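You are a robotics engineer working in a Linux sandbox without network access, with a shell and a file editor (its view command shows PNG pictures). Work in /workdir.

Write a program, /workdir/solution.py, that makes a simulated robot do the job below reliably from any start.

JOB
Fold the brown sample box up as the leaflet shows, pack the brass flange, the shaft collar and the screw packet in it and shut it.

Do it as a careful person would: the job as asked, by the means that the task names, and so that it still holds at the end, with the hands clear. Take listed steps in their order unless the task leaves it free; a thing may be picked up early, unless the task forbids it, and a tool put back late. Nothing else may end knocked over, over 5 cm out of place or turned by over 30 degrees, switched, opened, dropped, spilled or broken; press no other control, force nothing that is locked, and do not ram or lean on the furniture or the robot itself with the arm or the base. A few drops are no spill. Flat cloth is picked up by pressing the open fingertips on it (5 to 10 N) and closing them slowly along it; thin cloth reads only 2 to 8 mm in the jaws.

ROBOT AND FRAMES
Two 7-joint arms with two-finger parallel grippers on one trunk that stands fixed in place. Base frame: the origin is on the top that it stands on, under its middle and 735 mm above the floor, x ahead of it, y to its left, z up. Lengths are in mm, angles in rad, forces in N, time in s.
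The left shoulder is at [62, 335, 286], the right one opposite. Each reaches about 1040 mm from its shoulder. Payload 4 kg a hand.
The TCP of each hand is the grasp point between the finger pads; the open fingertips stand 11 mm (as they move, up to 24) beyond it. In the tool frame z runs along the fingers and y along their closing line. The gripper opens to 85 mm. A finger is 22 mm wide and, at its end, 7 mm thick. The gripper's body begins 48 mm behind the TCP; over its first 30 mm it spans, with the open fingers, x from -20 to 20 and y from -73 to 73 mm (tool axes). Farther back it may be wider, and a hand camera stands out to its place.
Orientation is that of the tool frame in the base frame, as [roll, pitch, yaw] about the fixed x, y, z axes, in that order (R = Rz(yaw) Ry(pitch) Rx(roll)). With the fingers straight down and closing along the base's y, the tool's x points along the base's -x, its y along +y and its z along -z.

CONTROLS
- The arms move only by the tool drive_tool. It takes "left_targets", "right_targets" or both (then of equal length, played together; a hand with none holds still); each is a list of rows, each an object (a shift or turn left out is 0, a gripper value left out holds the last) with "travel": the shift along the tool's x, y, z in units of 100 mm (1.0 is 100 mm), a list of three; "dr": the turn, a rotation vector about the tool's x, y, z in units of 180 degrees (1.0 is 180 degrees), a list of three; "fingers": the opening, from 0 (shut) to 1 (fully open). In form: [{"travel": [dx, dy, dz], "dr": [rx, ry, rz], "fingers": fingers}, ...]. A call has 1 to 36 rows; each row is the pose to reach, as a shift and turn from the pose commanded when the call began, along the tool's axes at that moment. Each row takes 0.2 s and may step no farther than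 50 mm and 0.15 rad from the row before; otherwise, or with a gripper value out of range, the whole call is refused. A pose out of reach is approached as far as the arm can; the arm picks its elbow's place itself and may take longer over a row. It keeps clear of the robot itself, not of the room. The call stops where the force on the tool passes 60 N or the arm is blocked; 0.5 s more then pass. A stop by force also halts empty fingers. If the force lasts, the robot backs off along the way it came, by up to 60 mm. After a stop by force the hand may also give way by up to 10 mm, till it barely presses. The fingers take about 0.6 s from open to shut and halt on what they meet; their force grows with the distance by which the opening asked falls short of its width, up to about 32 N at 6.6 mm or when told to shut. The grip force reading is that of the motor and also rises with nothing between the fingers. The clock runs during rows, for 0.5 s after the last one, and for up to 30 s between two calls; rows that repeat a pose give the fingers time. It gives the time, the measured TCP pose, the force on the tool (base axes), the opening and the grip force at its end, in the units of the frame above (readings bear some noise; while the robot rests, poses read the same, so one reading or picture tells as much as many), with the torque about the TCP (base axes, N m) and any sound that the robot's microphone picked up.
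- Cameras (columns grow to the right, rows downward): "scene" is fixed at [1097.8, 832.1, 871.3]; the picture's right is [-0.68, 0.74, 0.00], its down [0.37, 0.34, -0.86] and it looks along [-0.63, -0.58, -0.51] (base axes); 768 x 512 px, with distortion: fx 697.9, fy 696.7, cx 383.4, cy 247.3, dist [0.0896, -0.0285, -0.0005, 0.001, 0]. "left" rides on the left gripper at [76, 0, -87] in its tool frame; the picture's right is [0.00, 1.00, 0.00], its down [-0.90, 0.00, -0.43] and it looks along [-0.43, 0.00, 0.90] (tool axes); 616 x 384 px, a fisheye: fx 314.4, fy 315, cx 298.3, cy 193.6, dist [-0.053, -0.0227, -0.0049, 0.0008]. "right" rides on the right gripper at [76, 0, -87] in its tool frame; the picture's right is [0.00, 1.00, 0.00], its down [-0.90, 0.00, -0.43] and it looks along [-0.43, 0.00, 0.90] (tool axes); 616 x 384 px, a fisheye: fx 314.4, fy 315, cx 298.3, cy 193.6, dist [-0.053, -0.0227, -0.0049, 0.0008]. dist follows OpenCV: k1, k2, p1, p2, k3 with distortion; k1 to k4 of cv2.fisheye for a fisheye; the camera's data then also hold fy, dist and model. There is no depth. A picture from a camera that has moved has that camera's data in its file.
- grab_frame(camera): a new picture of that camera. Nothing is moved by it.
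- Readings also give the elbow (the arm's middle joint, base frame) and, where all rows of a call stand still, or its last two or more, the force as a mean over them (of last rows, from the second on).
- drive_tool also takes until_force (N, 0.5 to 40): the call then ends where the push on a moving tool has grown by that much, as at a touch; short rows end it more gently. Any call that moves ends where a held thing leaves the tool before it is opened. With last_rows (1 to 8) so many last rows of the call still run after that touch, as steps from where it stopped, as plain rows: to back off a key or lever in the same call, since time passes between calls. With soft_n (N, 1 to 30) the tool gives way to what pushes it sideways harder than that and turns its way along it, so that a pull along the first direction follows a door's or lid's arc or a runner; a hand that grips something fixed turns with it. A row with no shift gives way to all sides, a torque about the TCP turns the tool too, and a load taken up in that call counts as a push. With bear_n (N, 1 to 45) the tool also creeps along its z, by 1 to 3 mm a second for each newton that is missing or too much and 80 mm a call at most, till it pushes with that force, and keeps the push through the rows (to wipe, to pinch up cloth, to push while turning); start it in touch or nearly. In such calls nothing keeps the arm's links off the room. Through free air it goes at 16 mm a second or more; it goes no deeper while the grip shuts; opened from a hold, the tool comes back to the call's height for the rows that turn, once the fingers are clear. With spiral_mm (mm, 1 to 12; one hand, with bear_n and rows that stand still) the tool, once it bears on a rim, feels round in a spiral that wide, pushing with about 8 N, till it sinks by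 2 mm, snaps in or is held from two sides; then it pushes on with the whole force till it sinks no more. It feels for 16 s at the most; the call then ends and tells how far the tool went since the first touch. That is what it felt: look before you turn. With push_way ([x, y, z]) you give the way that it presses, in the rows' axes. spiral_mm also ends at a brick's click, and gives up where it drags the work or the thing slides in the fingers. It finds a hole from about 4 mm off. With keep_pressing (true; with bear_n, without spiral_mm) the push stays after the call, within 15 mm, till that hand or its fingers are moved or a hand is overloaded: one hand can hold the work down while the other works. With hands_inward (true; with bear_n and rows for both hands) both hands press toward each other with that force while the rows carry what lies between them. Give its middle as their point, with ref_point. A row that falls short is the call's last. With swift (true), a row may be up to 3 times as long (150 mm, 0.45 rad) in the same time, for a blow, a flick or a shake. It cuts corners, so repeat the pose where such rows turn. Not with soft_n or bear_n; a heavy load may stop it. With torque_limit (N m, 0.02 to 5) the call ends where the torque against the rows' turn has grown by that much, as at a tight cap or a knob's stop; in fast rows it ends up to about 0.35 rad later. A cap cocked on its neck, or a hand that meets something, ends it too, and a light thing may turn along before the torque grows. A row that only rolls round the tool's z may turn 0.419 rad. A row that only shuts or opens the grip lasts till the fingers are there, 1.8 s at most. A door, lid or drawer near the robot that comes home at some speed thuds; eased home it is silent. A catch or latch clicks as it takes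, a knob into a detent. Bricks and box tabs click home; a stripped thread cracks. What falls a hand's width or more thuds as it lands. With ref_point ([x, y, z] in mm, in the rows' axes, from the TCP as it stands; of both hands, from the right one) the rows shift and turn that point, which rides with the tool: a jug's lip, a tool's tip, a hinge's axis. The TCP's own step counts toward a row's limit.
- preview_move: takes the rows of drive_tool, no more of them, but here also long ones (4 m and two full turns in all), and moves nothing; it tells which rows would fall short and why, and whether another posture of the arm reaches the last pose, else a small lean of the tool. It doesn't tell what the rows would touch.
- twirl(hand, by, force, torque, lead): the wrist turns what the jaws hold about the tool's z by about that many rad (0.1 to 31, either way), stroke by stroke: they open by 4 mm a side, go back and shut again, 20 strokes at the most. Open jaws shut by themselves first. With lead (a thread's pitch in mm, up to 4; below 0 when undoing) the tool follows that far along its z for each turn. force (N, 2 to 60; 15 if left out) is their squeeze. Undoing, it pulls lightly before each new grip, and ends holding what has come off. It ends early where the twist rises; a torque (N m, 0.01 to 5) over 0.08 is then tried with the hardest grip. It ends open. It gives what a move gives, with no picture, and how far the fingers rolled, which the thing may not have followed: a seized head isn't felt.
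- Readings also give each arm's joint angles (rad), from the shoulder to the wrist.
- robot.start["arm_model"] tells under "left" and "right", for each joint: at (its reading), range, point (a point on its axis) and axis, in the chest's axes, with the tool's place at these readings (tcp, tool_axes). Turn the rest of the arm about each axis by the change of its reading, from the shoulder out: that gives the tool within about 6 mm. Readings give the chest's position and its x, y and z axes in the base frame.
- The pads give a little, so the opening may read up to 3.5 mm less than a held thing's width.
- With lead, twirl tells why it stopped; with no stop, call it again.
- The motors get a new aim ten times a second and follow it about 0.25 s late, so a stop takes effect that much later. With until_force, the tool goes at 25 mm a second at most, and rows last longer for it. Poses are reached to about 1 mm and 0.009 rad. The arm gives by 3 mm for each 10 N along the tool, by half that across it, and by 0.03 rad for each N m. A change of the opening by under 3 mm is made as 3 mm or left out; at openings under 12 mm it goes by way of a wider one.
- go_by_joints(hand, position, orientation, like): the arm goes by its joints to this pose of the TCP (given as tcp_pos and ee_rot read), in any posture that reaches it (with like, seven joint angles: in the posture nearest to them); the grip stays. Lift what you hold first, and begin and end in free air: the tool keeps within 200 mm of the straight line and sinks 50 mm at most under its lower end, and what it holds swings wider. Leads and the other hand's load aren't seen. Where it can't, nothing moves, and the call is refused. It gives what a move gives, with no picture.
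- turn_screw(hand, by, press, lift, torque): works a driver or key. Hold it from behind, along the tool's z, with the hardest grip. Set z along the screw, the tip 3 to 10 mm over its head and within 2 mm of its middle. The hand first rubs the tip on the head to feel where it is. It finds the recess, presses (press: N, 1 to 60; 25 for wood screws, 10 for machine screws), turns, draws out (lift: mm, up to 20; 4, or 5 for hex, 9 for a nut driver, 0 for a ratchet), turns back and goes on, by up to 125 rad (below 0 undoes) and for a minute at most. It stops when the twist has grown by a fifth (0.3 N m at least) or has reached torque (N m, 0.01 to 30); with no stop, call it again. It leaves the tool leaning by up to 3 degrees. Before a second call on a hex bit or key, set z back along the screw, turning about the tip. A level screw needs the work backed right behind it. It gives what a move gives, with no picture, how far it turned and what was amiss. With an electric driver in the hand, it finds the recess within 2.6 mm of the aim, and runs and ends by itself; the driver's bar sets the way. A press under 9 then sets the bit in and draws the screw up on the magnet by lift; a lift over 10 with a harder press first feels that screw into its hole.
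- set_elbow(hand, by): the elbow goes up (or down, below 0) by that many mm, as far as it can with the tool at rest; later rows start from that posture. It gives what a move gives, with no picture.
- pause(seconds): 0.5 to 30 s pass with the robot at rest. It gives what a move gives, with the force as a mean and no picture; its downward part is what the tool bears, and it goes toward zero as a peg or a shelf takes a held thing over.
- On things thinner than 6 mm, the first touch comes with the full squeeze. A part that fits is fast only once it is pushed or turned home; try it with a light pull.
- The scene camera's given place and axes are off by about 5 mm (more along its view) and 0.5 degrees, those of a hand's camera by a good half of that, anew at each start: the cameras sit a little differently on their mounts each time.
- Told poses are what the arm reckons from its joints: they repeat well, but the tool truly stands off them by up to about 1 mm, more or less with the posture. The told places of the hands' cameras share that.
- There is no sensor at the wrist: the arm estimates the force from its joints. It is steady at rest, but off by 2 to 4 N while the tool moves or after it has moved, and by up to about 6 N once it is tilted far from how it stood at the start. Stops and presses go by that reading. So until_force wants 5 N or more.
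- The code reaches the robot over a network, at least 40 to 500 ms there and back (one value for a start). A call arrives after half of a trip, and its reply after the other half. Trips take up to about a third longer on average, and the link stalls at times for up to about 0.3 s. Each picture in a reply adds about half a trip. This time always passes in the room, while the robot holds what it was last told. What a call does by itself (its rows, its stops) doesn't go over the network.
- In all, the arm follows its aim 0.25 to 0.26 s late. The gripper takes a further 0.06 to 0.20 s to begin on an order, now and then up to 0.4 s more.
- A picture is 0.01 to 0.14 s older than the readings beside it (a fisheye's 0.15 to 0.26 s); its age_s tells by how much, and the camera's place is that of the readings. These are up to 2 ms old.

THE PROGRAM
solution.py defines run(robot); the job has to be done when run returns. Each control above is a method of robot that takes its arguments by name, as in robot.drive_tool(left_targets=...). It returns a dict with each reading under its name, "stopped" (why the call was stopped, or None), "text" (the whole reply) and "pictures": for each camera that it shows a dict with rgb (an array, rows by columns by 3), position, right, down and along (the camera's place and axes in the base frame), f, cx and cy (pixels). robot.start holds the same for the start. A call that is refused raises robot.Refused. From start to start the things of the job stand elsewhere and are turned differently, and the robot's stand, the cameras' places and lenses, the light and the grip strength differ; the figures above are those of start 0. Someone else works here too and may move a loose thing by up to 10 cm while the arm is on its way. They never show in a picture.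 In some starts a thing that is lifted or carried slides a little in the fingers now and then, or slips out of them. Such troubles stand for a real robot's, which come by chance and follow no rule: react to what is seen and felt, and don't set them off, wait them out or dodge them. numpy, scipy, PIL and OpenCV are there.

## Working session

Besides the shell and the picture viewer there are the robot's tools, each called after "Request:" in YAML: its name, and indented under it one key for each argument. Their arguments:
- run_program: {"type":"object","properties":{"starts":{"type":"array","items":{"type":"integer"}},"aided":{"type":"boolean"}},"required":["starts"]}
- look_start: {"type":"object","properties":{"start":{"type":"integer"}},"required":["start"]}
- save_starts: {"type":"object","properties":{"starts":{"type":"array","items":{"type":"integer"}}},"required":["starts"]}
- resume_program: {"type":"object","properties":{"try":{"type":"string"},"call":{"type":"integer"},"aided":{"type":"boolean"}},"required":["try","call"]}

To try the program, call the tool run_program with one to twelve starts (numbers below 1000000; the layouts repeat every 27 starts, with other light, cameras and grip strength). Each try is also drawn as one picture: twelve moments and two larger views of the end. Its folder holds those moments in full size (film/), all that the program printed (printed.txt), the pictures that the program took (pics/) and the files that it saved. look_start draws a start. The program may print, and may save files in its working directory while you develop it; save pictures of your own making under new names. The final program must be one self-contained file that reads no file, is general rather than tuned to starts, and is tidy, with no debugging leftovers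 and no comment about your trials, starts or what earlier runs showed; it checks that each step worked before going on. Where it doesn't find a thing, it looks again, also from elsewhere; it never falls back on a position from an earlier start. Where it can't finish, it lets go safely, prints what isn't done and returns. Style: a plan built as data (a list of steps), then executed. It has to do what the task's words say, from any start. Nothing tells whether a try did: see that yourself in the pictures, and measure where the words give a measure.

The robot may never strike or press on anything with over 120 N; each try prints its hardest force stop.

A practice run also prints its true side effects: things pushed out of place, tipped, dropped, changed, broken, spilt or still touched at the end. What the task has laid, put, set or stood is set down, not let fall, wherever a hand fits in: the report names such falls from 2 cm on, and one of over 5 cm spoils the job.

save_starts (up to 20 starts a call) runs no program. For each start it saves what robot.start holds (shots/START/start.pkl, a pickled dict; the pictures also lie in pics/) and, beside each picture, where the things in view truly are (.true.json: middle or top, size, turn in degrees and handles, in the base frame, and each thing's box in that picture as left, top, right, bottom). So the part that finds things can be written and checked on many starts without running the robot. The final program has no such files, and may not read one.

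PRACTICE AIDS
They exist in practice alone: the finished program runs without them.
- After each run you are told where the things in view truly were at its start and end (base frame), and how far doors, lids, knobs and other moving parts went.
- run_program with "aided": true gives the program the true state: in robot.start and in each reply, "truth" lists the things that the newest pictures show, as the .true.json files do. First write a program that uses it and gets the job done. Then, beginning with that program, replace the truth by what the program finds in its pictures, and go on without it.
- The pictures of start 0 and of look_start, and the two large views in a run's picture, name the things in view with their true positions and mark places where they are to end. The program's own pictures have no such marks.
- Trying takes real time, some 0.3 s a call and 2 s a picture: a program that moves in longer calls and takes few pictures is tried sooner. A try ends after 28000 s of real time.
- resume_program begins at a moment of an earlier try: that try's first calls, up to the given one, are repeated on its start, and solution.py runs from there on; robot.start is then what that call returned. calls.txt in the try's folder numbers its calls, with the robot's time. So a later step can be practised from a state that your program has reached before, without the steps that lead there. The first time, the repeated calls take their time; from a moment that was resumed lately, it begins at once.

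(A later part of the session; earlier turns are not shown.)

Request:
run_program:
  starts: [135,136,137,138,139,147,152,154,155,156,157,158]
  aided: false

```text
start 135: the program ran to its end; ended at 967 s after 494 calls; force stops 0; side effects: none; picture: runs/095_start135/film.png
truly, at the start (base frame, mm): brown sample box middle [169.0, -12.0, 2.0], turned 122.0 degrees; brass flange middle [93.0, -225.0, 9.0], turned 13.0 degrees; brown sample box inside top [168.0, -13.0, 3.0], turned 122.0 degrees; shaft collar middle [222.0, -222.0, 9.0], turned 97.0 degrees; screw packet middle [59.0, 241.0, 9.0], turned -3.0 degrees; brown sample box left front ear middle [295.0, -51.0, 2.0], turned to -0.0 degrees (shut 90.0, open 0.0); brown sample box inner wall middle [284.0, 59.0, 2.0], turned to -0.0 degrees (shut 90.0, open 0.0); brown sample box wall top middle [263.0, 46.0, 2.0], turned to -0.0 degrees (shut 90.0, open 0.0); brown sample box front wall middle [241.0, 32.0, 2.0], turned to -0.0 degrees (shut 90.0, open 0.0); brown sample box left side middle [222.0, -97.0, 2.0], turned to -0.0 degrees (shut 90.0, open 0.0)
truly, at the end (base frame, mm): brown sample box wall top middle [244.0, 220.0, 46.0], turned to 92.9 degrees (shut 90.0, open 0.0); folded blue t-shirt middle [118.0, 764.0, 29.0], turned 91.0 degrees; brown sample box front wall middle [244.0, 223.0, 24.0], turned to 89.4 degrees (shut 90.0, open 0.0); brown sample box lid flap middle [243.0, 211.0, 28.0], turned to 86.4 degrees (shut 90.0, open 0.0)
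truly, parts that move: brown sample box left front ear turns from 90 (shut) to 0 (open) degrees: -0 at the start, -66.6 to 165.3 on the way, 89.6 at the end; brown sample box inner wall turns from 90 (shut) to 0 (open) degrees: -0 at the start, -0.5 to 133.3 on the way, 86.2 at the end; brown sample box wall top turns from 90 (shut) to 0 (open) degrees: -0 at the start, -0.2 to 95.8 on the way, 92.9 at the end; brown sample box front wall turns from 90 (shut) to 0 (open) degrees: -0 at the start, -0 to 90.8 on the way, 89.4 at the end; brown sample box left side turns from 90 (shut) to 0 (open) degrees: -0 at the start, -0 to 156.9 on the way, 90.1 at the end; brown sample box right front ear turns from 90 (shut) to 0 (open) degrees: -0 at the start, -52.4 to 168.4 on the way, 89.6 at the end; brown sample box right side turns from 90 (shut) to 0 (open) degrees: -0 at the start, -0 to 152.6 on the way, 91 at the end; brown sample box back wall turns from 90 (shut) to 0 (open) degrees: -0 at the start, -1.1 to 88.7 on the way, 87.2 at the end
The box is folded, packed and shut.

start 136: the program ran to its end; ended at 972 s after 452 calls; force stops 0; side effects: none; picture: runs/095_start136/film.png
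truly, at the start (base frame, mm): brown sample box middle [155.0, 136.0, 2.0], turned 83.0 degrees; brass flange middle [124.0, -198.0, 9.0], turned 179.0 degrees; brown sample box inside top [153.0, 136.0, 3.0], turned 83.0 degrees; shaft collar middle [256.0, -75.0, 9.0], turned 169.0 degrees; screw packet middle [233.0, 341.0, 9.0], turned -77.0 degrees; brown sample box inner wall middle [289.0, 118.0, 2.0], turned to 0.0 degrees (shut 90.0, open 0.0); brown sample box wall top middle [264.0, 121.0, 2.0], turned to -0.0 degrees (shut 90.0, open 0.0); brown sample box left front ear middle [228.0, 26.0, 2.0], turned to -0.0 degrees (shut 90.0, open 0.0); brown sample box front wall middle [238.0, 125.0, 2.0], turned to -0.0 degrees (shut 90.0, open 0.0); brown sample box right front ear middle [254.0, 222.0, 2.0], turned to -0.0 degrees (shut 90.0, open 0.0); brown sample box left side middle [142.0, 37.0, 2.0], turned to -0.0 degrees (shut 90.0, open 0.0); brown sample box right side middle [168.0, 234.0, 2.0], turned to -0.0 degrees (shut 90.0, open 0.0); brown sample box left back ear middle [59.0, 48.0, 2.0], turned to 0.0 degrees (shut 90.0, open 0.0); brown sample box back wall middle [71.0, 147.0, 2.0], turned to -0.0 degrees (shut 90.0, open 0.0); brown sample box right back ear middle [85.0, 245.0, 2.0], turned to 0.0 degrees (shut 90.0, open 0.0)
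truly, at the end (base frame, mm): brown sample box wall top middle [241.0, 219.0, 46.0], turned to 93.0 degrees (shut 90.0, open 0.0); brown sample box front wall middle [242.0, 222.0, 24.0], turned to 89.4 degrees (shut 90.0, open 0.0); brown sample box lid flap middle [241.0, 211.0, 32.0], turned to 88.0 degrees (shut 90.0, open 0.0)
truly, parts that move: brown sample box inner wall turns from 90 (shut) to 0 (open) degrees: 0 at the start, -2.6 to 129 on the way, 86 at the end; brown sample box wall top turns from 90 (shut) to 0 (open) degrees: -0 at the start, -0 to 95.8 on the way, 93 at the end; brown sample box left front ear turns from 90 (shut) to 0 (open) degrees: -0 at the start, -53.2 to 164.3 on the way, 89.6 at the end; brown sample box front wall turns from 90 (shut) to 0 (open) degrees: -0 at the start, -0.2 to 90.8 on the way, 89.4 at the end; brown sample box right front ear turns from 90 (shut) to 0 (open) degrees: -0 at the start, -62 to 165.6 on the way, 89.6 at the end; brown sample box left side turns from 90 (shut) to 0 (open) degrees: -0 at the start, -0 to 152.8 on the way, 90 at the end; brown sample box right side turns from 90 (shut) to 0 (open) degrees: -0 at the start, -0 to 155.5 on the way, 91.3 at the end; brown sample box left back ear turns from 90 (shut) to 0 (open) degrees: 0 at the start, -53.2 to 163.9 on the way, 86.9 at the end
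The box is folded, packed and shut.

start 137: the program ran to its end; ended at 1022 s after 485 calls; force stops 0; side effects: none; picture: runs/095_start137/film.png
truly, at the start (base frame, mm): brown sample box middle [140.0, 100.0, 2.0], turned -108.0 degrees; brass flange middle [140.0, 266.0, 9.0], turned -169.0 degrees; brown sample box inside top [141.0, 99.0, 3.0], turned -108.0 degrees; shaft collar middle [258.0, 243.0, 9.0], turned 76.0 degrees; screw packet middle [27.0, -156.0, 9.0], turned 79.0 degrees; brown sample box lid flap middle [366.0, 26.0, 2.0], turned to 0.0 degrees (shut 90.0, open 0.0); brown sample box lid middle [295.0, 49.0, 2.0], turned to -0.0 degrees (shut 90.0, open 0.0); brown sample box left lid wing middle [325.0, 133.0, 2.0], turned to 0.0 degrees (shut 90.0, open 0.0); brown sample box right lid wing middle [270.0, -36.0, 2.0], turned to 0.0 degrees (shut 90.0, open 0.0); brown sample box back wall middle [220.0, 74.0, 2.0], turned to -0.0 degrees (shut 90.0, open 0.0); brown sample box left back ear middle [250.0, 168.0, 2.0], turned to 0.0 degrees (shut 90.0, open 0.0); brown sample box right back ear middle [189.0, -20.0, 2.0], turned to 0.0 degrees (shut 90.0, open 0.0); brown sample box left side middle [170.0, 194.0, 2.0], turned to -0.0 degrees (shut 90.0, open 0.0); brown sample box right side middle [109.0, 6.0, 2.0], turned to -0.0 degrees (shut 90.0, open 0.0); leaflet middle [364.0, -336.0, 133.0], turned -98.0 degrees; brown sample box front wall middle [60.0, 126.0, 2.0], turned to -0.0 degrees (shut 90.0, open 0.0)
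truly, at the end (base frame, mm): leaflet middle [364.0, -336.0, 133.0], turned -98.0 degrees
truly, parts that move: brown sample box lid flap turns from 90 (shut) to 0 (open) degrees: 0 at the start, 0 to 138.9 on the way, 87.2 at the end; brown sample box lid turns from 90 (shut) to 0 (open) degrees: -0 at the start, -0.4 to 96.1 on the way, 92.1 at the end; brown sample box left lid wing turns from 90 (shut) to 0 (open) degrees: 0 at the start, 0 to 167.2 on the way, 90 at the end; brown sample box right lid wing turns from 90 (shut) to 0 (open) degrees: 0 at the start, 0 to 166.9 on the way, 90.5 at the end; brown sample box back wall turns from 90 (shut) to 0 (open) degrees: -0 at the start, -0.4 to 88.7 on the way, 87.1 at the end; brown sample box left back ear turns from 90 (shut) to 0 (open) degrees: 0 at the start, -59.3 to 167.8 on the way, 89.4 at the end; brown sample box right back ear turns from 90 (shut) to 0 (open) degrees: 0 at the start, -61.7 to 164.9 on the way, 89.4 at the end; brown sample box left side turns from 90 (shut) to 0 (open) degrees: -0 at the start, -0 to 154.6 on the way, 89.8 at the end
Trying to pack the brass flange: the left hand was stopped: stopped in row 6 (left hand): the held thing left the tool; the commanded pose is now the measured one.
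Trying to pack the shaft collar: the shaft collar has been moved.
The box is folded, packed and shut.

start 138: the program ran to its end; ended at 841 s after 428 calls; force stops 1, the hardest at 60 N; side effects: none; picture: runs/095_start138/film.png
truly, at the start (base frame, mm): brown sample box middle [227.0, 26.0, 2.0], turned 111.0 degrees; brass flange middle [173.0, -150.0, 9.0], turned -31.0 degrees; brown sample box inside top [225.0, 25.0, 3.0], turned 111.0 degrees; shaft collar middle [159.0, -221.0, 9.0], turned -161.0 degrees; screw packet middle [236.0, 214.0, 9.0], turned -5.0 degrees; brown sample box inner wall middle [354.0, 74.0, 2.0], turned to -0.0 degrees (shut 90.0, open 0.0); brown sample box wall top middle [330.0, 65.0, 2.0], turned to -0.0 degrees (shut 90.0, open 0.0); brown sample box right front ear middle [273.0, 149.0, 2.0], turned to -0.0 degrees (shut 90.0, open 0.0); brown sample box front wall middle [306.0, 56.0, 2.0], turned to -0.0 degrees (shut 90.0, open 0.0); brown sample box left front ear middle [343.0, -36.0, 2.0], turned to -0.0 degrees (shut 90.0, open 0.0); brown sample box right side middle [192.0, 119.0, 2.0], turned to -0.0 degrees (shut 90.0, open 0.0); brown sample box left side middle [262.0, -67.0, 2.0], turned to -0.0 degrees (shut 90.0, open 0.0); brown sample box right back ear middle [114.0, 89.0, 2.0], turned to 0.0 degrees (shut 90.0, open 0.0); brown sample box back wall middle [148.0, -4.0, 2.0], turned to -0.0 degrees (shut 90.0, open 0.0)
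truly, at the end (base frame, mm): brown sample box wall top middle [243.0, 218.0, 46.0], turned to 93.6 degrees (shut 90.0, open 0.0); brown sample box front wall middle [243.0, 221.0, 24.0], turned to 89.4 degrees (shut 90.0, open 0.0); folded blue t-shirt middle [168.0, 814.0, 29.0], turned 91.0 degrees; brown sample box lid flap middle [242.0, 210.0, 30.0], turned to 87.1 degrees (shut 90.0, open 0.0)
truly, parts that move: brown sample box inner wall turns from 90 (shut) to 0 (open) degrees: -0 at the start, -2.9 to 109.7 on the way, 85.5 at the end; brown sample box wall top turns from 90 (shut) to 0 (open) degrees: -0 at the start, -0 to 97.6 on the way, 93.6 at the end; brown sample box right front ear turns from 90 (shut) to 0 (open) degrees: -0 at the start, -38.8 to 165.5 on the way, 89.6 at the end; brown sample box front wall turns from 90 (shut) to 0 (open) degrees: -0 at the start, -0.2 to 90.6 on the way, 89.4 at the end; brown sample box left front ear turns from 90 (shut) to 0 (open) degrees: -0 at the start, -55.6 to 164.9 on the way, 89.6 at the end; brown sample box right side turns from 90 (shut) to 0 (open) degrees: -0 at the start, -0 to 149 on the way, 89.8 at the end; brown sample box left side turns from 90 (shut) to 0 (open) degrees: -0 at the start, -0 to 153.5 on the way, 89.9 at the end; brown sample box right back ear turns from 90 (shut) to 0 (open) degrees: 0 at the start, -38.7 to 164.4 on the way, 89.4 at the end
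Trying to fold the inner wall: the left hand was stopped: stopped in row 4 (right hand): the force on the tool passed its limit at 60 N (the readings are from after the stop); the commanded pose is now the measured one.
The box is folded, packed and shut.

start 139: the program ran to its end; ended at 918 s after 435 calls; force stops 0; side effects: none; picture: runs/095_start139/film.png
truly, at the start (base frame, mm): brown sample box middle [178.0, 102.0, 2.0], turned 110.0 degrees; brass flange middle [58.0, -161.0, 9.0], turned -27.0 degrees; brown sample box inside top [177.0, 102.0, 3.0], turned 110.0 degrees; shaft collar middle [216.0, -102.0, 9.0], turned 99.0 degrees; screw packet middle [224.0, 360.0, 9.0], turned 56.0 degrees; brown sample box left front ear middle [294.0, 40.0, 2.0], turned to -0.0 degrees (shut 90.0, open 0.0); brown sample box left side middle [213.0, 9.0, 2.0], turned to -0.0 degrees (shut 90.0, open 0.0); brown sample box inner wall middle [306.0, 150.0, 2.0], turned to 0.0 degrees (shut 90.0, open 0.0); brown sample box wall top middle [282.0, 141.0, 2.0], turned to -0.0 degrees (shut 90.0, open 0.0); brown sample box front wall middle [257.0, 132.0, 2.0], turned to -0.0 degrees (shut 90.0, open 0.0); brown sample box left back ear middle [134.0, -19.0, 2.0], turned to 0.0 degrees (shut 90.0, open 0.0); brown sample box right front ear middle [225.0, 225.0, 2.0], turned to -0.0 degrees (shut 90.0, open 0.0); brown sample box back wall middle [99.0, 73.0, 2.0], turned to -0.0 degrees (shut 90.0, open 0.0); brown sample box left lid wing middle [53.0, -38.0, 2.0], turned to 0.0 degrees (shut 90.0, open 0.0)
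truly, at the end (base frame, mm): brown sample box middle [240.0, -160.0, 2.0], turned 4.0 degrees; brown sample box inside top [240.0, -159.0, 3.0], turned 4.0 degrees; brown sample box wall top middle [244.0, -219.0, 46.0], turned to 92.7 degrees (shut 90.0, open 0.0); brown sample box front wall middle [244.0, -222.0, 24.0], turned to 89.4 degrees (shut 90.0, open 0.0); brown sample box inner wall middle [244.0, -215.0, 24.0], turned to 86.4 degrees (shut 90.0, open 0.0); brown sample box lid flap middle [243.0, -210.0, 29.0], turned to 86.7 degrees (shut 90.0, open 0.0)
truly, parts that move: brown sample box left front ear turns from 90 (shut) to 0 (open) degrees: -0 at the start, -54.3 to 165.5 on the way, 89.6 at the end; brown sample box left side turns from 90 (shut) to 0 (open) degrees: -0 at the start, -0 to 153.2 on the way, 91.5 at the end; brown sample box inner wall turns from 90 (shut) to 0 (open) degrees: 0 at the start, -2.2 to 132.3 on the way, 86.4 at the end; brown sample box wall top turns from 90 (shut) to 0 (open) degrees: -0 at the start, -0 to 95.8 on the way, 92.7 at the end; brown sample box front wall turns from 90 (shut) to 0 (open) degrees: -0 at the start, -0.1 to 90.8 on the way, 89.4 at the end; brown sample box left back ear turns from 90 (shut) to 0 (open) degrees: 0 at the start, -54.3 to 166.1 on the way, 89.4 at the end; brown sample box right front ear turns from 90 (shut) to 0 (open) degrees: -0 at the start, -56.9 to 166.3 on the way, 89.6 at the end; brown sample box back wall turns from 90 (shut) to 0 (open) degrees: -0 at the start, -1.4 to 90.1 on the way, 87.2 at the end
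Trying to fold the right side: the shaft collar is not rightly in the fingers.
The box is folded, packed and shut.

start 147: the program ran to its end; ended at 832 s after 406 calls; force stops 0; side effects: none; picture: runs/095_start147/film.png
truly, at the start (base frame, mm): brown sample box middle [57.0, -186.0, 2.0], turned -88.0 degrees; brass flange middle [186.0, -14.0, 9.0], turned 20.0 degrees; brown sample box inside top [58.0, -186.0, 3.0], turned -88.0 degrees; shaft collar middle [81.0, -37.0, 9.0], turned -78.0 degrees; screw packet middle [23.0, -464.0, 9.0], turned -78.0 degrees; leaflet middle [322.0, -548.0, 133.0], turned -77.0 degrees; brown sample box lid flap middle [294.0, -178.0, 2.0], turned to 0.0 degrees (shut 90.0, open 0.0); brown sample box left lid wing middle [219.0, -92.0, 2.0], turned to 0.0 degrees (shut 90.0, open 0.0); brown sample box lid middle [220.0, -180.0, 2.0], turned to -0.0 degrees (shut 90.0, open 0.0); brown sample box left back ear middle [137.0, -84.0, 2.0], turned to 0.0 degrees (shut 90.0, open 0.0); brown sample box right lid wing middle [226.0, -269.0, 2.0], turned to 0.0 degrees (shut 90.0, open 0.0); brown sample box back wall middle [141.0, -183.0, 2.0], turned to -0.0 degrees (shut 90.0, open 0.0); brown sample box left side middle [53.0, -87.0, 2.0], turned to -0.0 degrees (shut 90.0, open 0.0); brown sample box right back ear middle [144.0, -282.0, 2.0], turned to 0.0 degrees (shut 90.0, open 0.0)
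truly, at the end (base frame, mm): brown sample box middle [259.0, -59.0, 2.0], turned 160.0 degrees; brass flange middle [290.0, -87.0, 12.0], turned 43.0 degrees; brown sample box inside top [259.0, -60.0, 3.0], turned 160.0 degrees; shaft collar middle [215.0, -60.0, 12.0], turned -23.0 degrees; screw packet middle [408.0, -390.0, 11.0], turned -16.0 degrees; brown sample box left back ear middle [287.0, -132.0, 24.0], turned to 86.8 degrees (shut 90.0, open 0.0); brown sample box wall top middle [279.0, -4.0, 46.0], turned to 94.5 degrees (shut 90.0, open 0.0); brown sample box right back ear middle [191.0, -97.0, 24.0], turned to 88.0 degrees (shut 90.0, open 0.0); brown sample box left side middle [331.0, -85.0, 24.0], turned to 90.5 degrees (shut 90.0, open 0.0); brown sample box left front ear middle [324.0, -20.0, 24.0], turned to 89.6 degrees (shut 90.0, open 0.0); brown sample box back wall middle [231.0, -138.0, 2.0], turned to 0.0 degrees (shut 90.0, open 0.0); brown sample box front wall middle [280.0, -1.0, 24.0], turned to 89.4 degrees (shut 90.0, open 0.0); brown sample box inner wall middle [278.0, -7.0, 24.0], turned to 84.5 degrees (shut 90.0, open 0.0); brown sample box right side middle [187.0, -33.0, 24.0], turned to 90.2 degrees (shut 90.0, open 0.0); brown sample box lid middle [204.0, -212.0, 2.0], turned to 0.0 degrees (shut 90.0, open 0.0); brown sample box left lid wing middle [286.0, -245.0, 2.0], turned to 0.6 degrees (shut 90.0, open 0.0)
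truly, parts that move: brown sample box lid flap turns from 90 (shut) to 0 (open) degrees: 0 at the start, 0 to 0.4 on the way, 0.4 at the end; brown sample box left lid wing turns from 90 (shut) to 0 (open) degrees: 0 at the start, 0 to 0.6 on the way, 0.6 at the end; brown sample box lid turns from 90 (shut) to 0 (open) degrees: -0 at the start, -0.3 to 0.1 on the way, 0 at the end; brown sample box left back ear turns from 90 (shut) to 0 (open) degrees: 0 at the start, -60.6 to 165.3 on the way, 86.8 at the end; brown sample box right lid wing turns from 90 (shut) to 0 (open) degrees: 0 at the start, 0 to 0.9 on the way, 0.9 at the end; brown sample box back wall turns from 90 (shut) to 0 (open) degrees: -0 at the start, -1.1 to 0.4 on the way, 0 at the end; brown sample box left side turns from 90 (shut) to 0 (open) degrees: -0 at the start, -0 to 155 on the way, 90.5 at the end; brown sample box right back ear turns from 90 (shut) to 0 (open) degrees: 0 at the start, -61 to 165.7 on the way, 88 at the end
Trying to pack the screw packet: the right hand was stopped: stopped in row 22 (right hand): the held thing left the tool; the commanded pose is now the measured one.
Trying to pack the screw packet: the screw packet is out of reach.
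Trying to pack the screw packet: the screw packet is out of reach.
Trying to pack the screw packet: the screw packet is out of reach.
Trying to pack the screw packet: the screw packet is out of reach.
Trying to pack the screw packet: the screw packet is out of reach.
Trying to pack the screw packet: the screw packet is out of reach.
Trying to pack the screw packet: the screw packet is out of reach.
Not done: pack the screw packet; fold the right lid wing; fold the left lid wing; fold the lid flap; fold the lid's crease; fold the lid; take the hands away

start 152: the program ran to its end; ended at 967 s after 455 calls; force stops 0; side effects: none; picture: runs/095_start152/film.png
truly, at the start (base frame, mm): brown sample box middle [157.0, 59.0, 2.0], turned 108.0 degrees; brass flange middle [77.0, -240.0, 9.0], turned -173.0 degrees; brown sample box inside top [155.0, 58.0, 3.0], turned 108.0 degrees; shaft collar middle [213.0, -161.0, 9.0], turned 129.0 degrees; screw packet middle [199.0, 295.0, 9.0], turned -118.0 degrees; brown sample box inner wall middle [286.0, 100.0, 2.0], turned to 0.0 degrees (shut 90.0, open 0.0); brown sample box wall top middle [261.0, 92.0, 2.0], turned to -0.0 degrees (shut 90.0, open 0.0); brown sample box left front ear middle [269.0, -9.0, 2.0], turned to -0.0 degrees (shut 90.0, open 0.0); brown sample box front wall middle [237.0, 84.0, 2.0], turned to -0.0 degrees (shut 90.0, open 0.0); brown sample box right front ear middle [209.0, 179.0, 2.0], turned to -0.0 degrees (shut 90.0, open 0.0); brown sample box left side middle [187.0, -36.0, 2.0], turned to -0.0 degrees (shut 90.0, open 0.0); brown sample box right side middle [126.0, 153.0, 2.0], turned to -0.0 degrees (shut 90.0, open 0.0)
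truly, at the end (base frame, mm): brown sample box middle [240.0, -162.0, 2.0], turned 3.0 degrees; brown sample box inside top [240.0, -160.0, 3.0], turned 3.0 degrees; brown sample box wall top middle [243.0, -220.0, 46.0], turned to 93.6 degrees (shut 90.0, open 0.0); brown sample box front wall middle [243.0, -223.0, 24.0], turned to 89.4 degrees (shut 90.0, open 0.0); folded blue t-shirt middle [168.0, 814.0, 29.0], turned 91.0 degrees; brown sample box inner wall middle [243.0, -216.0, 24.0], turned to 85.4 degrees (shut 90.0, open 0.0); brown sample box lid flap middle [242.0, -212.0, 28.0], turned to 86.3 degrees (shut 90.0, open 0.0)
truly, parts that move: brown sample box inner wall turns from 90 (shut) to 0 (open) degrees: 0 at the start, -3.5 to 109.4 on the way, 85.4 at the end; brown sample box wall top turns from 90 (shut) to 0 (open) degrees: -0 at the start, -0 to 95.8 on the way, 93.6 at the end; brown sample box left front ear turns from 90 (shut) to 0 (open) degrees: -0 at the start, -57.5 to 165.9 on the way, 89.6 at the end; brown sample box front wall turns from 90 (shut) to 0 (open) degrees: -0 at the start, -0.1 to 90.6 on the way, 89.4 at the end; brown sample box right front ear turns from 90 (shut) to 0 (open) degrees: -0 at the start, -60.4 to 166 on the way, 89.6 at the end; brown sample box left side turns from 90 (shut) to 0 (open) degrees: -0 at the start, -0 to 154.1 on the way, 91.5 at the end; brown sample box right side turns from 90 (shut) to 0 (open) degrees: -0 at the start, -0 to 155 on the way, 90.1 at the end; brown sample box left back ear turns from 90 (shut) to 0 (open) degrees: 0 at the start, -57.5 to 164.3 on the way, 89.4 at the end
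The box is folded, packed and shut.

start 154: the program ran to its end; ended at 886 s after 447 calls; force stops 0; side effects: none; picture: runs/095_start154/film.png
truly, at the start (base frame, mm): brown sample box middle [82.0, -190.0, 2.0], turned 95.0 degrees; brass flange middle [155.0, -334.0, 9.0], turned 129.0 degrees; brown sample box inside top [80.0, -190.0, 3.0], turned 95.0 degrees; shaft collar middle [251.0, -346.0, 9.0], turned 70.0 degrees; screw packet middle [238.0, 190.0, 9.0], turned 24.0 degrees; brown sample box left front ear middle [177.0, -281.0, 2.0], turned to -0.0 degrees (shut 90.0, open 0.0)
truly, at the end (base frame, mm): brown sample box middle [241.0, -161.0, 2.0], turned 3.0 degrees; brown sample box inside top [241.0, -159.0, 3.0], turned 3.0 degrees; folded blue t-shirt middle [168.0, 714.0, 29.0], turned 91.0 degrees; folded blue t-shirt middle [160.0, 723.0, 9.0], turned 89.0 degrees; brown sample box wall top middle [244.0, -219.0, 46.0], turned to 93.4 degrees (shut 90.0, open 0.0); brown sample box front wall middle [244.0, -223.0, 24.0], turned to 89.4 degrees (shut 90.0, open 0.0); brown sample box inner wall middle [244.0, -216.0, 24.0], turned to 85.7 degrees (shut 90.0, open 0.0); brown sample box lid flap middle [244.0, -211.0, 29.0], turned to 86.8 degrees (shut 90.0, open 0.0)
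truly, parts that move: brown sample box left front ear turns from 90 (shut) to 0 (open) degrees: -0 at the start, -59.7 to 165.4 on the way, 89.6 at the end; brown sample box right front ear turns from 90 (shut) to 0 (open) degrees: -0 at the start, -53.1 to 165.1 on the way, 89.6 at the end; brown sample box inner wall turns from 90 (shut) to 0 (open) degrees: 0 at the start, -4.5 to 108.1 on the way, 85.7 at the end; brown sample box wall top turns from 90 (shut) to 0 (open) degrees: -0 at the start, -0.1 to 97.6 on the way, 93.4 at the end; brown sample box front wall turns from 90 (shut) to 0 (open) degrees: -0 at the start, -0 to 90.6 on the way, 89.4 at the end; brown sample box right side turns from 90 (shut) to 0 (open) degrees: -0 at the start, -0 to 152.8 on the way, 90 at the end; brown sample box left side turns from 90 (shut) to 0 (open) degrees: -0 at the start, -0 to 154.8 on the way, 90.2 at the end; brown sample box back wall turns from 90 (shut) to 0 (open) degrees: -0 at the start, -1 to 90.1 on the way, 87.5 at the end
The box is folded, packed and shut.

start 155: the program ran to its end; ended at 899 s after 449 calls; force stops 0; side effects: none; picture: runs/095_start155/film.png
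truly, at the start (base frame, mm): brown sample box middle [234.0, -3.0, 2.0], turned 85.0 degrees; brass flange middle [256.0, -243.0, 9.0], turned 132.0 degrees; brown sample box inside top [232.0, -3.0, 3.0], turned 85.0 degrees; shaft collar middle [142.0, -176.0, 9.0], turned -160.0 degrees; screw packet middle [85.0, 182.0, 9.0], turned 123.0 degrees; brown sample box right front ear middle [329.0, 87.0, 2.0], turned to -0.0 degrees (shut 90.0, open 0.0); brown sample box inner wall middle [369.0, -16.0, 2.0], turned to -0.0 degrees (shut 90.0, open 0.0); brown sample box wall top middle [344.0, -13.0, 2.0], turned to -0.0 degrees (shut 90.0, open 0.0); brown sample box front wall middle [318.0, -11.0, 2.0], turned to -0.0 degrees (shut 90.0, open 0.0); brown sample box right side middle [243.0, 95.0, 2.0], turned to -0.0 degrees (shut 90.0, open 0.0); brown sample box left front ear middle [311.0, -110.0, 2.0], turned to -0.0 degrees (shut 90.0, open 0.0); brown sample box right back ear middle [160.0, 103.0, 2.0], turned to 0.0 degrees (shut 90.0, open 0.0); brown sample box back wall middle [150.0, 4.0, 2.0], turned to -0.0 degrees (shut 90.0, open 0.0); brown sample box left side middle [225.0, -102.0, 2.0], turned to -0.0 degrees (shut 90.0, open 0.0)
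truly, at the end (base frame, mm): brown sample box middle [240.0, -161.0, 2.0], turned 3.0 degrees; brown sample box inside top [239.0, -159.0, 3.0], turned 3.0 degrees; brown sample box wall top middle [243.0, -220.0, 46.0], turned to 93.0 degrees (shut 90.0, open 0.0); brown sample box front wall middle [243.0, -223.0, 24.0], turned to 89.4 degrees (shut 90.0, open 0.0); folded blue t-shirt middle [168.0, 814.0, 29.0], turned 91.0 degrees; brown sample box inner wall middle [242.0, -216.0, 24.0], turned to 86.1 degrees (shut 90.0, open 0.0); brown sample box lid flap middle [242.0, -211.0, 25.0], turned to 85.3 degrees (shut 90.0, open 0.0)
truly, parts that move: brown sample box right front ear turns from 90 (shut) to 0 (open) degrees: -0 at the start, -57.9 to 165.5 on the way, 89.6 at the end; brown sample box inner wall turns from 90 (shut) to 0 (open) degrees: -0 at the start, -0.4 to 136.8 on the way, 86.1 at the end; brown sample box wall top turns from 90 (shut) to 0 (open) degrees: -0 at the start, -0.6 to 95.8 on the way, 93 at the end; brown sample box front wall turns from 90 (shut) to 0 (open) degrees: -0 at the start, -0 to 90.8 on the way, 89.4 at the end; brown sample box right side turns from 90 (shut) to 0 (open) degrees: -0 at the start, -0 to 154.2 on the way, 90.4 at the end; brown sample box left front ear turns from 90 (shut) to 0 (open) degrees: -0 at the start, -57.1 to 165.4 on the way, 89.6 at the end; brown sample box right back ear turns from 90 (shut) to 0 (open) degrees: 0 at the start, -57.8 to 165.6 on the way, 89.4 at the end; brown sample box back wall turns from 90 (shut) to 0 (open) degrees: -0 at the start, -1.3 to 87.4 on the way, 87.3 at the end
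The box is folded, packed and shut.

start 156: the program ran to its end; ended at 1001 s after 456 calls; force stops 0; side effects: none; picture: runs/095_start156/film.png
truly, at the start (base frame, mm): brown sample box middle [151.0, 53.0, 2.0], turned 109.0 degrees; brass flange middle [304.0, -223.0, 9.0], turned 86.0 degrees; brown sample box inside top [150.0, 52.0, 3.0], turned 109.0 degrees; shaft collar middle [366.0, -55.0, 9.0], turned -151.0 degrees; screw packet middle [210.0, 301.0, 9.0], turned 135.0 degrees; brown sample box left front ear middle [266.0, -12.0, 2.0], turned to -0.0 degrees (shut 90.0, open 0.0); brown sample box inner wall middle [279.0, 98.0, 2.0], turned to 0.0 degrees (shut 90.0, open 0.0); brown sample box wall top middle [255.0, 89.0, 2.0], turned to -0.0 degrees (shut 90.0, open 0.0); brown sample box left side middle [184.0, -41.0, 2.0], turned to -0.0 degrees (shut 90.0, open 0.0); brown sample box right front ear middle [200.0, 175.0, 2.0], turned to -0.0 degrees (shut 90.0, open 0.0); brown sample box front wall middle [231.0, 81.0, 2.0], turned to -0.0 degrees (shut 90.0, open 0.0); brown sample box left back ear middle [105.0, -68.0, 2.0], turned to 0.0 degrees (shut 90.0, open 0.0); brown sample box right side middle [118.0, 146.0, 2.0], turned to -0.0 degrees (shut 90.0, open 0.0)
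truly, at the end (base frame, mm): brown sample box middle [261.0, -161.0, 2.0], turned 3.0 degrees; brown sample box inside top [261.0, -159.0, 3.0], turned 3.0 degrees; brown sample box wall top middle [264.0, -220.0, 46.0], turned to 92.8 degrees (shut 90.0, open 0.0); brown sample box front wall middle [264.0, -223.0, 24.0], turned to 89.4 degrees (shut 90.0, open 0.0); brown sample box inner wall middle [264.0, -216.0, 24.0], turned to 86.3 degrees (shut 90.0, open 0.0); brown sample box lid flap middle [264.0, -211.0, 27.0], turned to 86.2 degrees (shut 90.0, open 0.0)
truly, parts that move: brown sample box left front ear turns from 90 (shut) to 0 (open) degrees: -0 at the start, -56.1 to 165.4 on the way, 89.6 at the end; brown sample box inner wall turns from 90 (shut) to 0 (open) degrees: 0 at the start, -1.5 to 121.3 on the way, 86.3 at the end; brown sample box wall top turns from 90 (shut) to 0 (open) degrees: -0 at the start, -0 to 95.8 on the way, 92.8 at the end; brown sample box left side turns from 90 (shut) to 0 (open) degrees: -0 at the start, -0 to 153.7 on the way, 91.4 at the end; brown sample box right front ear turns from 90 (shut) to 0 (open) degrees: -0 at the start, -60.3 to 165.6 on the way, 89.6 at the end; brown sample box front wall turns from 90 (shut) to 0 (open) degrees: -0 at the start, -0.2 to 90.6 on the way, 89.4 at the end; brown sample box left back ear turns from 90 (shut) to 0 (open) degrees: 0 at the start, -56.1 to 165.4 on the way, 89.4 at the end; brown sample box right side turns from 90 (shut) to 0 (open) degrees: -0 at the start, -0 to 155 on the way, 90.6 at the end
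The box is folded, packed and shut.

start 157: the program ran to its end; ended at 698 s after 355 calls; force stops 0; side effects: none; picture: runs/095_start157/film.png
truly, at the start (base frame, mm): brown sample box middle [132.0, -32.0, 2.0], turned -97.0 degrees; brass flange middle [8.0, 232.0, 9.0], turned -176.0 degrees; brown sample box inside top [134.0, -32.0, 3.0], turned -97.0 degrees; shaft collar middle [147.0, 130.0, 9.0], turned 36.0 degrees; screw packet middle [98.0, -224.0, 9.0], turned -134.0 degrees; brown sample box lid flap middle [368.0, -60.0, 2.0], turned to 0.0 degrees (shut 90.0, open 0.0); brown sample box right lid wing middle [287.0, -139.0, 2.0], turned to 0.0 degrees (shut 90.0, open 0.0); brown sample box lid middle [295.0, -51.0, 2.0], turned to -0.0 degrees (shut 90.0, open 0.0); brown sample box left lid wing middle [308.0, 36.0, 2.0], turned to 0.0 degrees (shut 90.0, open 0.0); brown sample box left back ear middle [227.0, 56.0, 2.0], turned to 0.0 degrees (shut 90.0, open 0.0); brown sample box right back ear middle [204.0, -140.0, 2.0], turned to 0.0 degrees (shut 90.0, open 0.0); brown sample box back wall middle [216.0, -42.0, 2.0], turned to -0.0 degrees (shut 90.0, open 0.0); leaflet middle [338.0, -448.0, 133.0], turned -89.0 degrees; brown sample box left side middle [144.0, 66.0, 2.0], turned to -0.0 degrees (shut 90.0, open 0.0)
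truly, at the end (base frame, mm): brown sample box middle [257.0, 65.0, 2.0], turned 19.0 degrees; brass flange middle [211.0, 68.0, 12.0], turned -37.0 degrees; brown sample box inside top [257.0, 67.0, 3.0], turned 19.0 degrees; shaft collar middle [289.0, 95.0, 12.0], turned -155.0 degrees; screw packet middle [150.0, -280.0, 9.0], turned -141.0 degrees; brown sample box wall top middle [276.0, 10.0, 46.0], turned to 93.3 degrees (shut 90.0, open 0.0); brown sample box inner wall middle [275.0, 14.0, 24.0], turned to 85.8 degrees (shut 90.0, open 0.0); brown sample box front wall middle [277.0, 7.0, 24.0], turned to 89.4 degrees (shut 90.0, open 0.0); brown sample box right side middle [329.0, 90.0, 24.0], turned to 91.7 degrees (shut 90.0, open 0.0); brown sample box right back ear middle [286.0, 138.0, 23.0], turned to 86.7 degrees (shut 90.0, open 0.0); brown sample box left side middle [186.0, 41.0, 24.0], turned to 91.7 degrees (shut 90.0, open 0.0); brown sample box left back ear middle [190.0, 105.0, 23.0], turned to 87.2 degrees (shut 90.0, open 0.0); brown sample box back wall middle [230.0, 145.0, 2.0], turned to 0.0 degrees (shut 90.0, open 0.0); brown sample box lid middle [204.0, 220.0, 2.0], turned to 0.0 degrees (shut 90.0, open 0.0); brown sample box right lid wing middle [287.0, 251.0, 2.0], turned to 0.0 degrees (shut 90.0, open 0.0); brown sample box left lid wing middle [119.0, 193.0, 2.0], turned to 0.6 degrees (shut 90.0, open 0.0)
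truly, parts that move: brown sample box lid flap turns from 90 (shut) to 0 (open) degrees: 0 at the start, 0 to 0.4 on the way, 0.3 at the end; brown sample box right lid wing turns from 90 (shut) to 0 (open) degrees: 0 at the start, 0 to 0.2 on the way, 0 at the end; brown sample box lid turns from 90 (shut) to 0 (open) degrees: -0 at the start, -0.2 to 0.2 on the way, 0 at the end; brown sample box left lid wing turns from 90 (shut) to 0 (open) degrees: 0 at the start, 0 to 0.6 on the way, 0.6 at the end; brown sample box left back ear turns from 90 (shut) to 0 (open) degrees: 0 at the start, -56.8 to 168 on the way, 87.2 at the end; brown sample box right back ear turns from 90 (shut) to 0 (open) degrees: 0 at the start, -60 to 165.3 on the way, 86.7 at the end; brown sample box back wall turns from 90 (shut) to 0 (open) degrees: -0 at the start, -0.9 to 0.4 on the way, 0 at the end; brown sample box left side turns from 90 (shut) to 0 (open) degrees: -0 at the start, -0 to 153.9 on the way, 91.7 at the end
Trying to pack the screw packet: the screw packet is not rightly in the fingers.
Trying to pack the screw packet: the screw packet is out of reach.
Trying to pack the screw packet: the screw packet is out of reach.
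Trying to pack the screw packet: the screw packet is out of reach.
Trying to pack the screw packet: the screw packet is out of reach.
Trying to pack the screw packet: the screw packet is out of reach.
Trying to pack the screw packet: the screw packet is out of reach.
Trying to pack the screw packet: the screw packet is out of reach.
Not done: pack the screw packet; fold the right lid wing; fold the left lid wing; fold the lid flap; fold the lid's crease; fold the lid; take the hands away

start 158: the program ran to its end; ended at 979 s after 459 calls; force stops 0; side effects: none; picture: runs/095_start158/film.png
truly, at the start (base frame, mm): brown sample box middle [211.0, -60.0, 2.0], turned 77.0 degrees; brass flange middle [200.0, -281.0, 9.0], turned -177.0 degrees; brown sample box inside top [210.0, -60.0, 3.0], turned 77.0 degrees; shaft collar middle [158.0, -194.0, 9.0], turned -60.0 degrees; screw packet middle [114.0, 215.0, 9.0], turned 27.0 degrees; brown sample box right front ear middle [318.0, 16.0, 2.0], turned to -0.0 degrees (shut 90.0, open 0.0); brown sample box inner wall middle [343.0, -91.0, 2.0], turned to -0.0 degrees (shut 90.0, open 0.0); brown sample box wall top middle [318.0, -85.0, 2.0], turned to -0.0 degrees (shut 90.0, open 0.0); brown sample box front wall middle [293.0, -79.0, 2.0], turned to -0.0 degrees (shut 90.0, open 0.0); brown sample box right side middle [234.0, 36.0, 2.0], turned to -0.0 degrees (shut 90.0, open 0.0); brown sample box left front ear middle [273.0, -176.0, 2.0], turned to -0.0 degrees (shut 90.0, open 0.0); brown sample box left side middle [188.0, -157.0, 2.0], turned to -0.0 degrees (shut 90.0, open 0.0); brown sample box right back ear middle [153.0, 55.0, 2.0], turned to 0.0 degrees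 (shut 90.0, open 0.0); brown sample box back wall middle [129.0, -41.0, 2.0], turned to -0.0 degrees (shut 90.0, open 0.0); brown sample box left back ear middle [107.0, -137.0, 2.0], turned to 0.0 degrees (shut 90.0, open 0.0); brown sample box right lid wing middle [70.0, 64.0, 2.0], turned to 0.0 degrees (shut 90.0, open 0.0)
truly, at the end (base frame, mm): brown sample box inside top [238.0, 159.0, 3.0], turned 178.0 degrees; brown sample box wall top middle [241.0, 219.0, 46.0], turned to 93.4 degrees (shut 90.0, open 0.0); folded blue t-shirt middle [168.0, 814.0, 29.0], turned 91.0 degrees; brown sample box front wall middle [241.0, 222.0, 24.0], turned to 89.4 degrees (shut 90.0, open 0.0); brown sample box inner wall middle [241.0, 215.0, 24.0], turned to 85.7 degrees (shut 90.0, open 0.0); brown sample box lid flap middle [240.0, 211.0, 27.0], turned to 86.3 degrees (shut 90.0, open 0.0)
truly, parts that move: brown sample box right front ear turns from 90 (shut) to 0 (open) degrees: -0 at the start, -51.2 to 167.7 on the way, 89.6 at the end; brown sample box inner wall turns from 90 (shut) to 0 (open) degrees: -0 at the start, -2.9 to 109.2 on the way, 85.7 at the end; brown sample box wall top turns from 90 (shut) to 0 (open) degrees: -0 at the start, -0 to 97 on the way, 93.4 at the end; brown sample box front wall turns from 90 (shut) to 0 (open) degrees: -0 at the start, -0 to 90.6 on the way, 89.4 at the end; brown sample box right side turns from 90 (shut) to 0 (open) degrees: -0 at the start, -0 to 152.2 on the way, 91.2 at the end; brown sample box left front ear turns from 90 (shut) to 0 (open) degrees: -0 at the start, -53.9 to 165.3 on the way, 89.6 at the end; brown sample box left side turns from 90 (shut) to 0 (open) degrees: -0 at the start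, -0 to 153 on the way, 89.7 at the end; brown sample box right back ear turns from 90 (shut) to 0 (open) degrees: 0 at the start, -51.1 to 166.2 on the way, 89.4 at the end
Trying to fold the right side: the right hand was stopped: stopped in row 1 (right hand): the held thing left the tool; the commanded pose is now the measured one.
Trying to pack the shaft collar: the shaft collar is not rightly in the fingers.
The box is folded, packed and shut.
```

```bash
cd /workdir; ls; wc -l src/*; md5sum solution.py; ls runs 2>/dev/null | tail; cat my/mk.sh my/sum.sh my/chk.py
```

```text
my
pics
runs
shots
solution.py
src
start0
   118 src/a_head.py
   125 src/b_arm.py
    81 src/c_box.py
   246 src/d_folds.py
   165 src/dev.py
   313 src/e_see.py
   304 src/f_room.py
   163 src/g_plan.py
   543 src/h_job.py
    23 src/i_run.py
    12 src/s1.py
    10 src/x1.py
     8 src/x2.py
    12 src/x3.py
  2123 total
62efdf5e270bfcb236795839bb38cfba  solution.py
095_start137
095_start138
095_start139
095_start147
095_start152
095_start154
095_start155
095_start156
095_start157
095_start158
cd /workdir/src; cat [a-i]_*.py $1 > ../solution.py
for d in /workdir/runs/$1_*; do echo "=== $(basename $d)"; grep -v -E "^  (loc|find|cal|survey|way|mine)|^(unfold|find the|check the|choose)|JOINTS" $d/log.txt | sed -e "s/[{}',]//g; s/: /=/g; s/  */ /g; s/real=[0-9]*//; s/^fold the //" | cut -c1-${2:-130}; done
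import sys,glob,cv2,numpy as np,os
runs=sorted(glob.glob(f'/workdir/runs/{sys.argv[1]}_start*'))
def strip(d):
    P=sorted(glob.glob(d+'/pics/*.png'),key=lambda p:int(os.path.basename(p).split('_')[0]))
    ims=[cv2.imread(P[i]) for i in (-5,-4,-2,-1)]
    ims=[cv2.resize(i[:,40:-40],None,fx=.8,fy=.8,interpolation=cv2.INTER_AREA) for i in ims]
    cv2.putText(ims[0],d.split('start')[1],(5,22),0,.8,(0,255,255),2)
    return np.hstack(ims)
for k in range(0,len(runs),4):
    cv2.imwrite(f'/workdir/my/chk{k//4}.png',np.vstack([strip(d) for d in runs[k:k+4]]))
```

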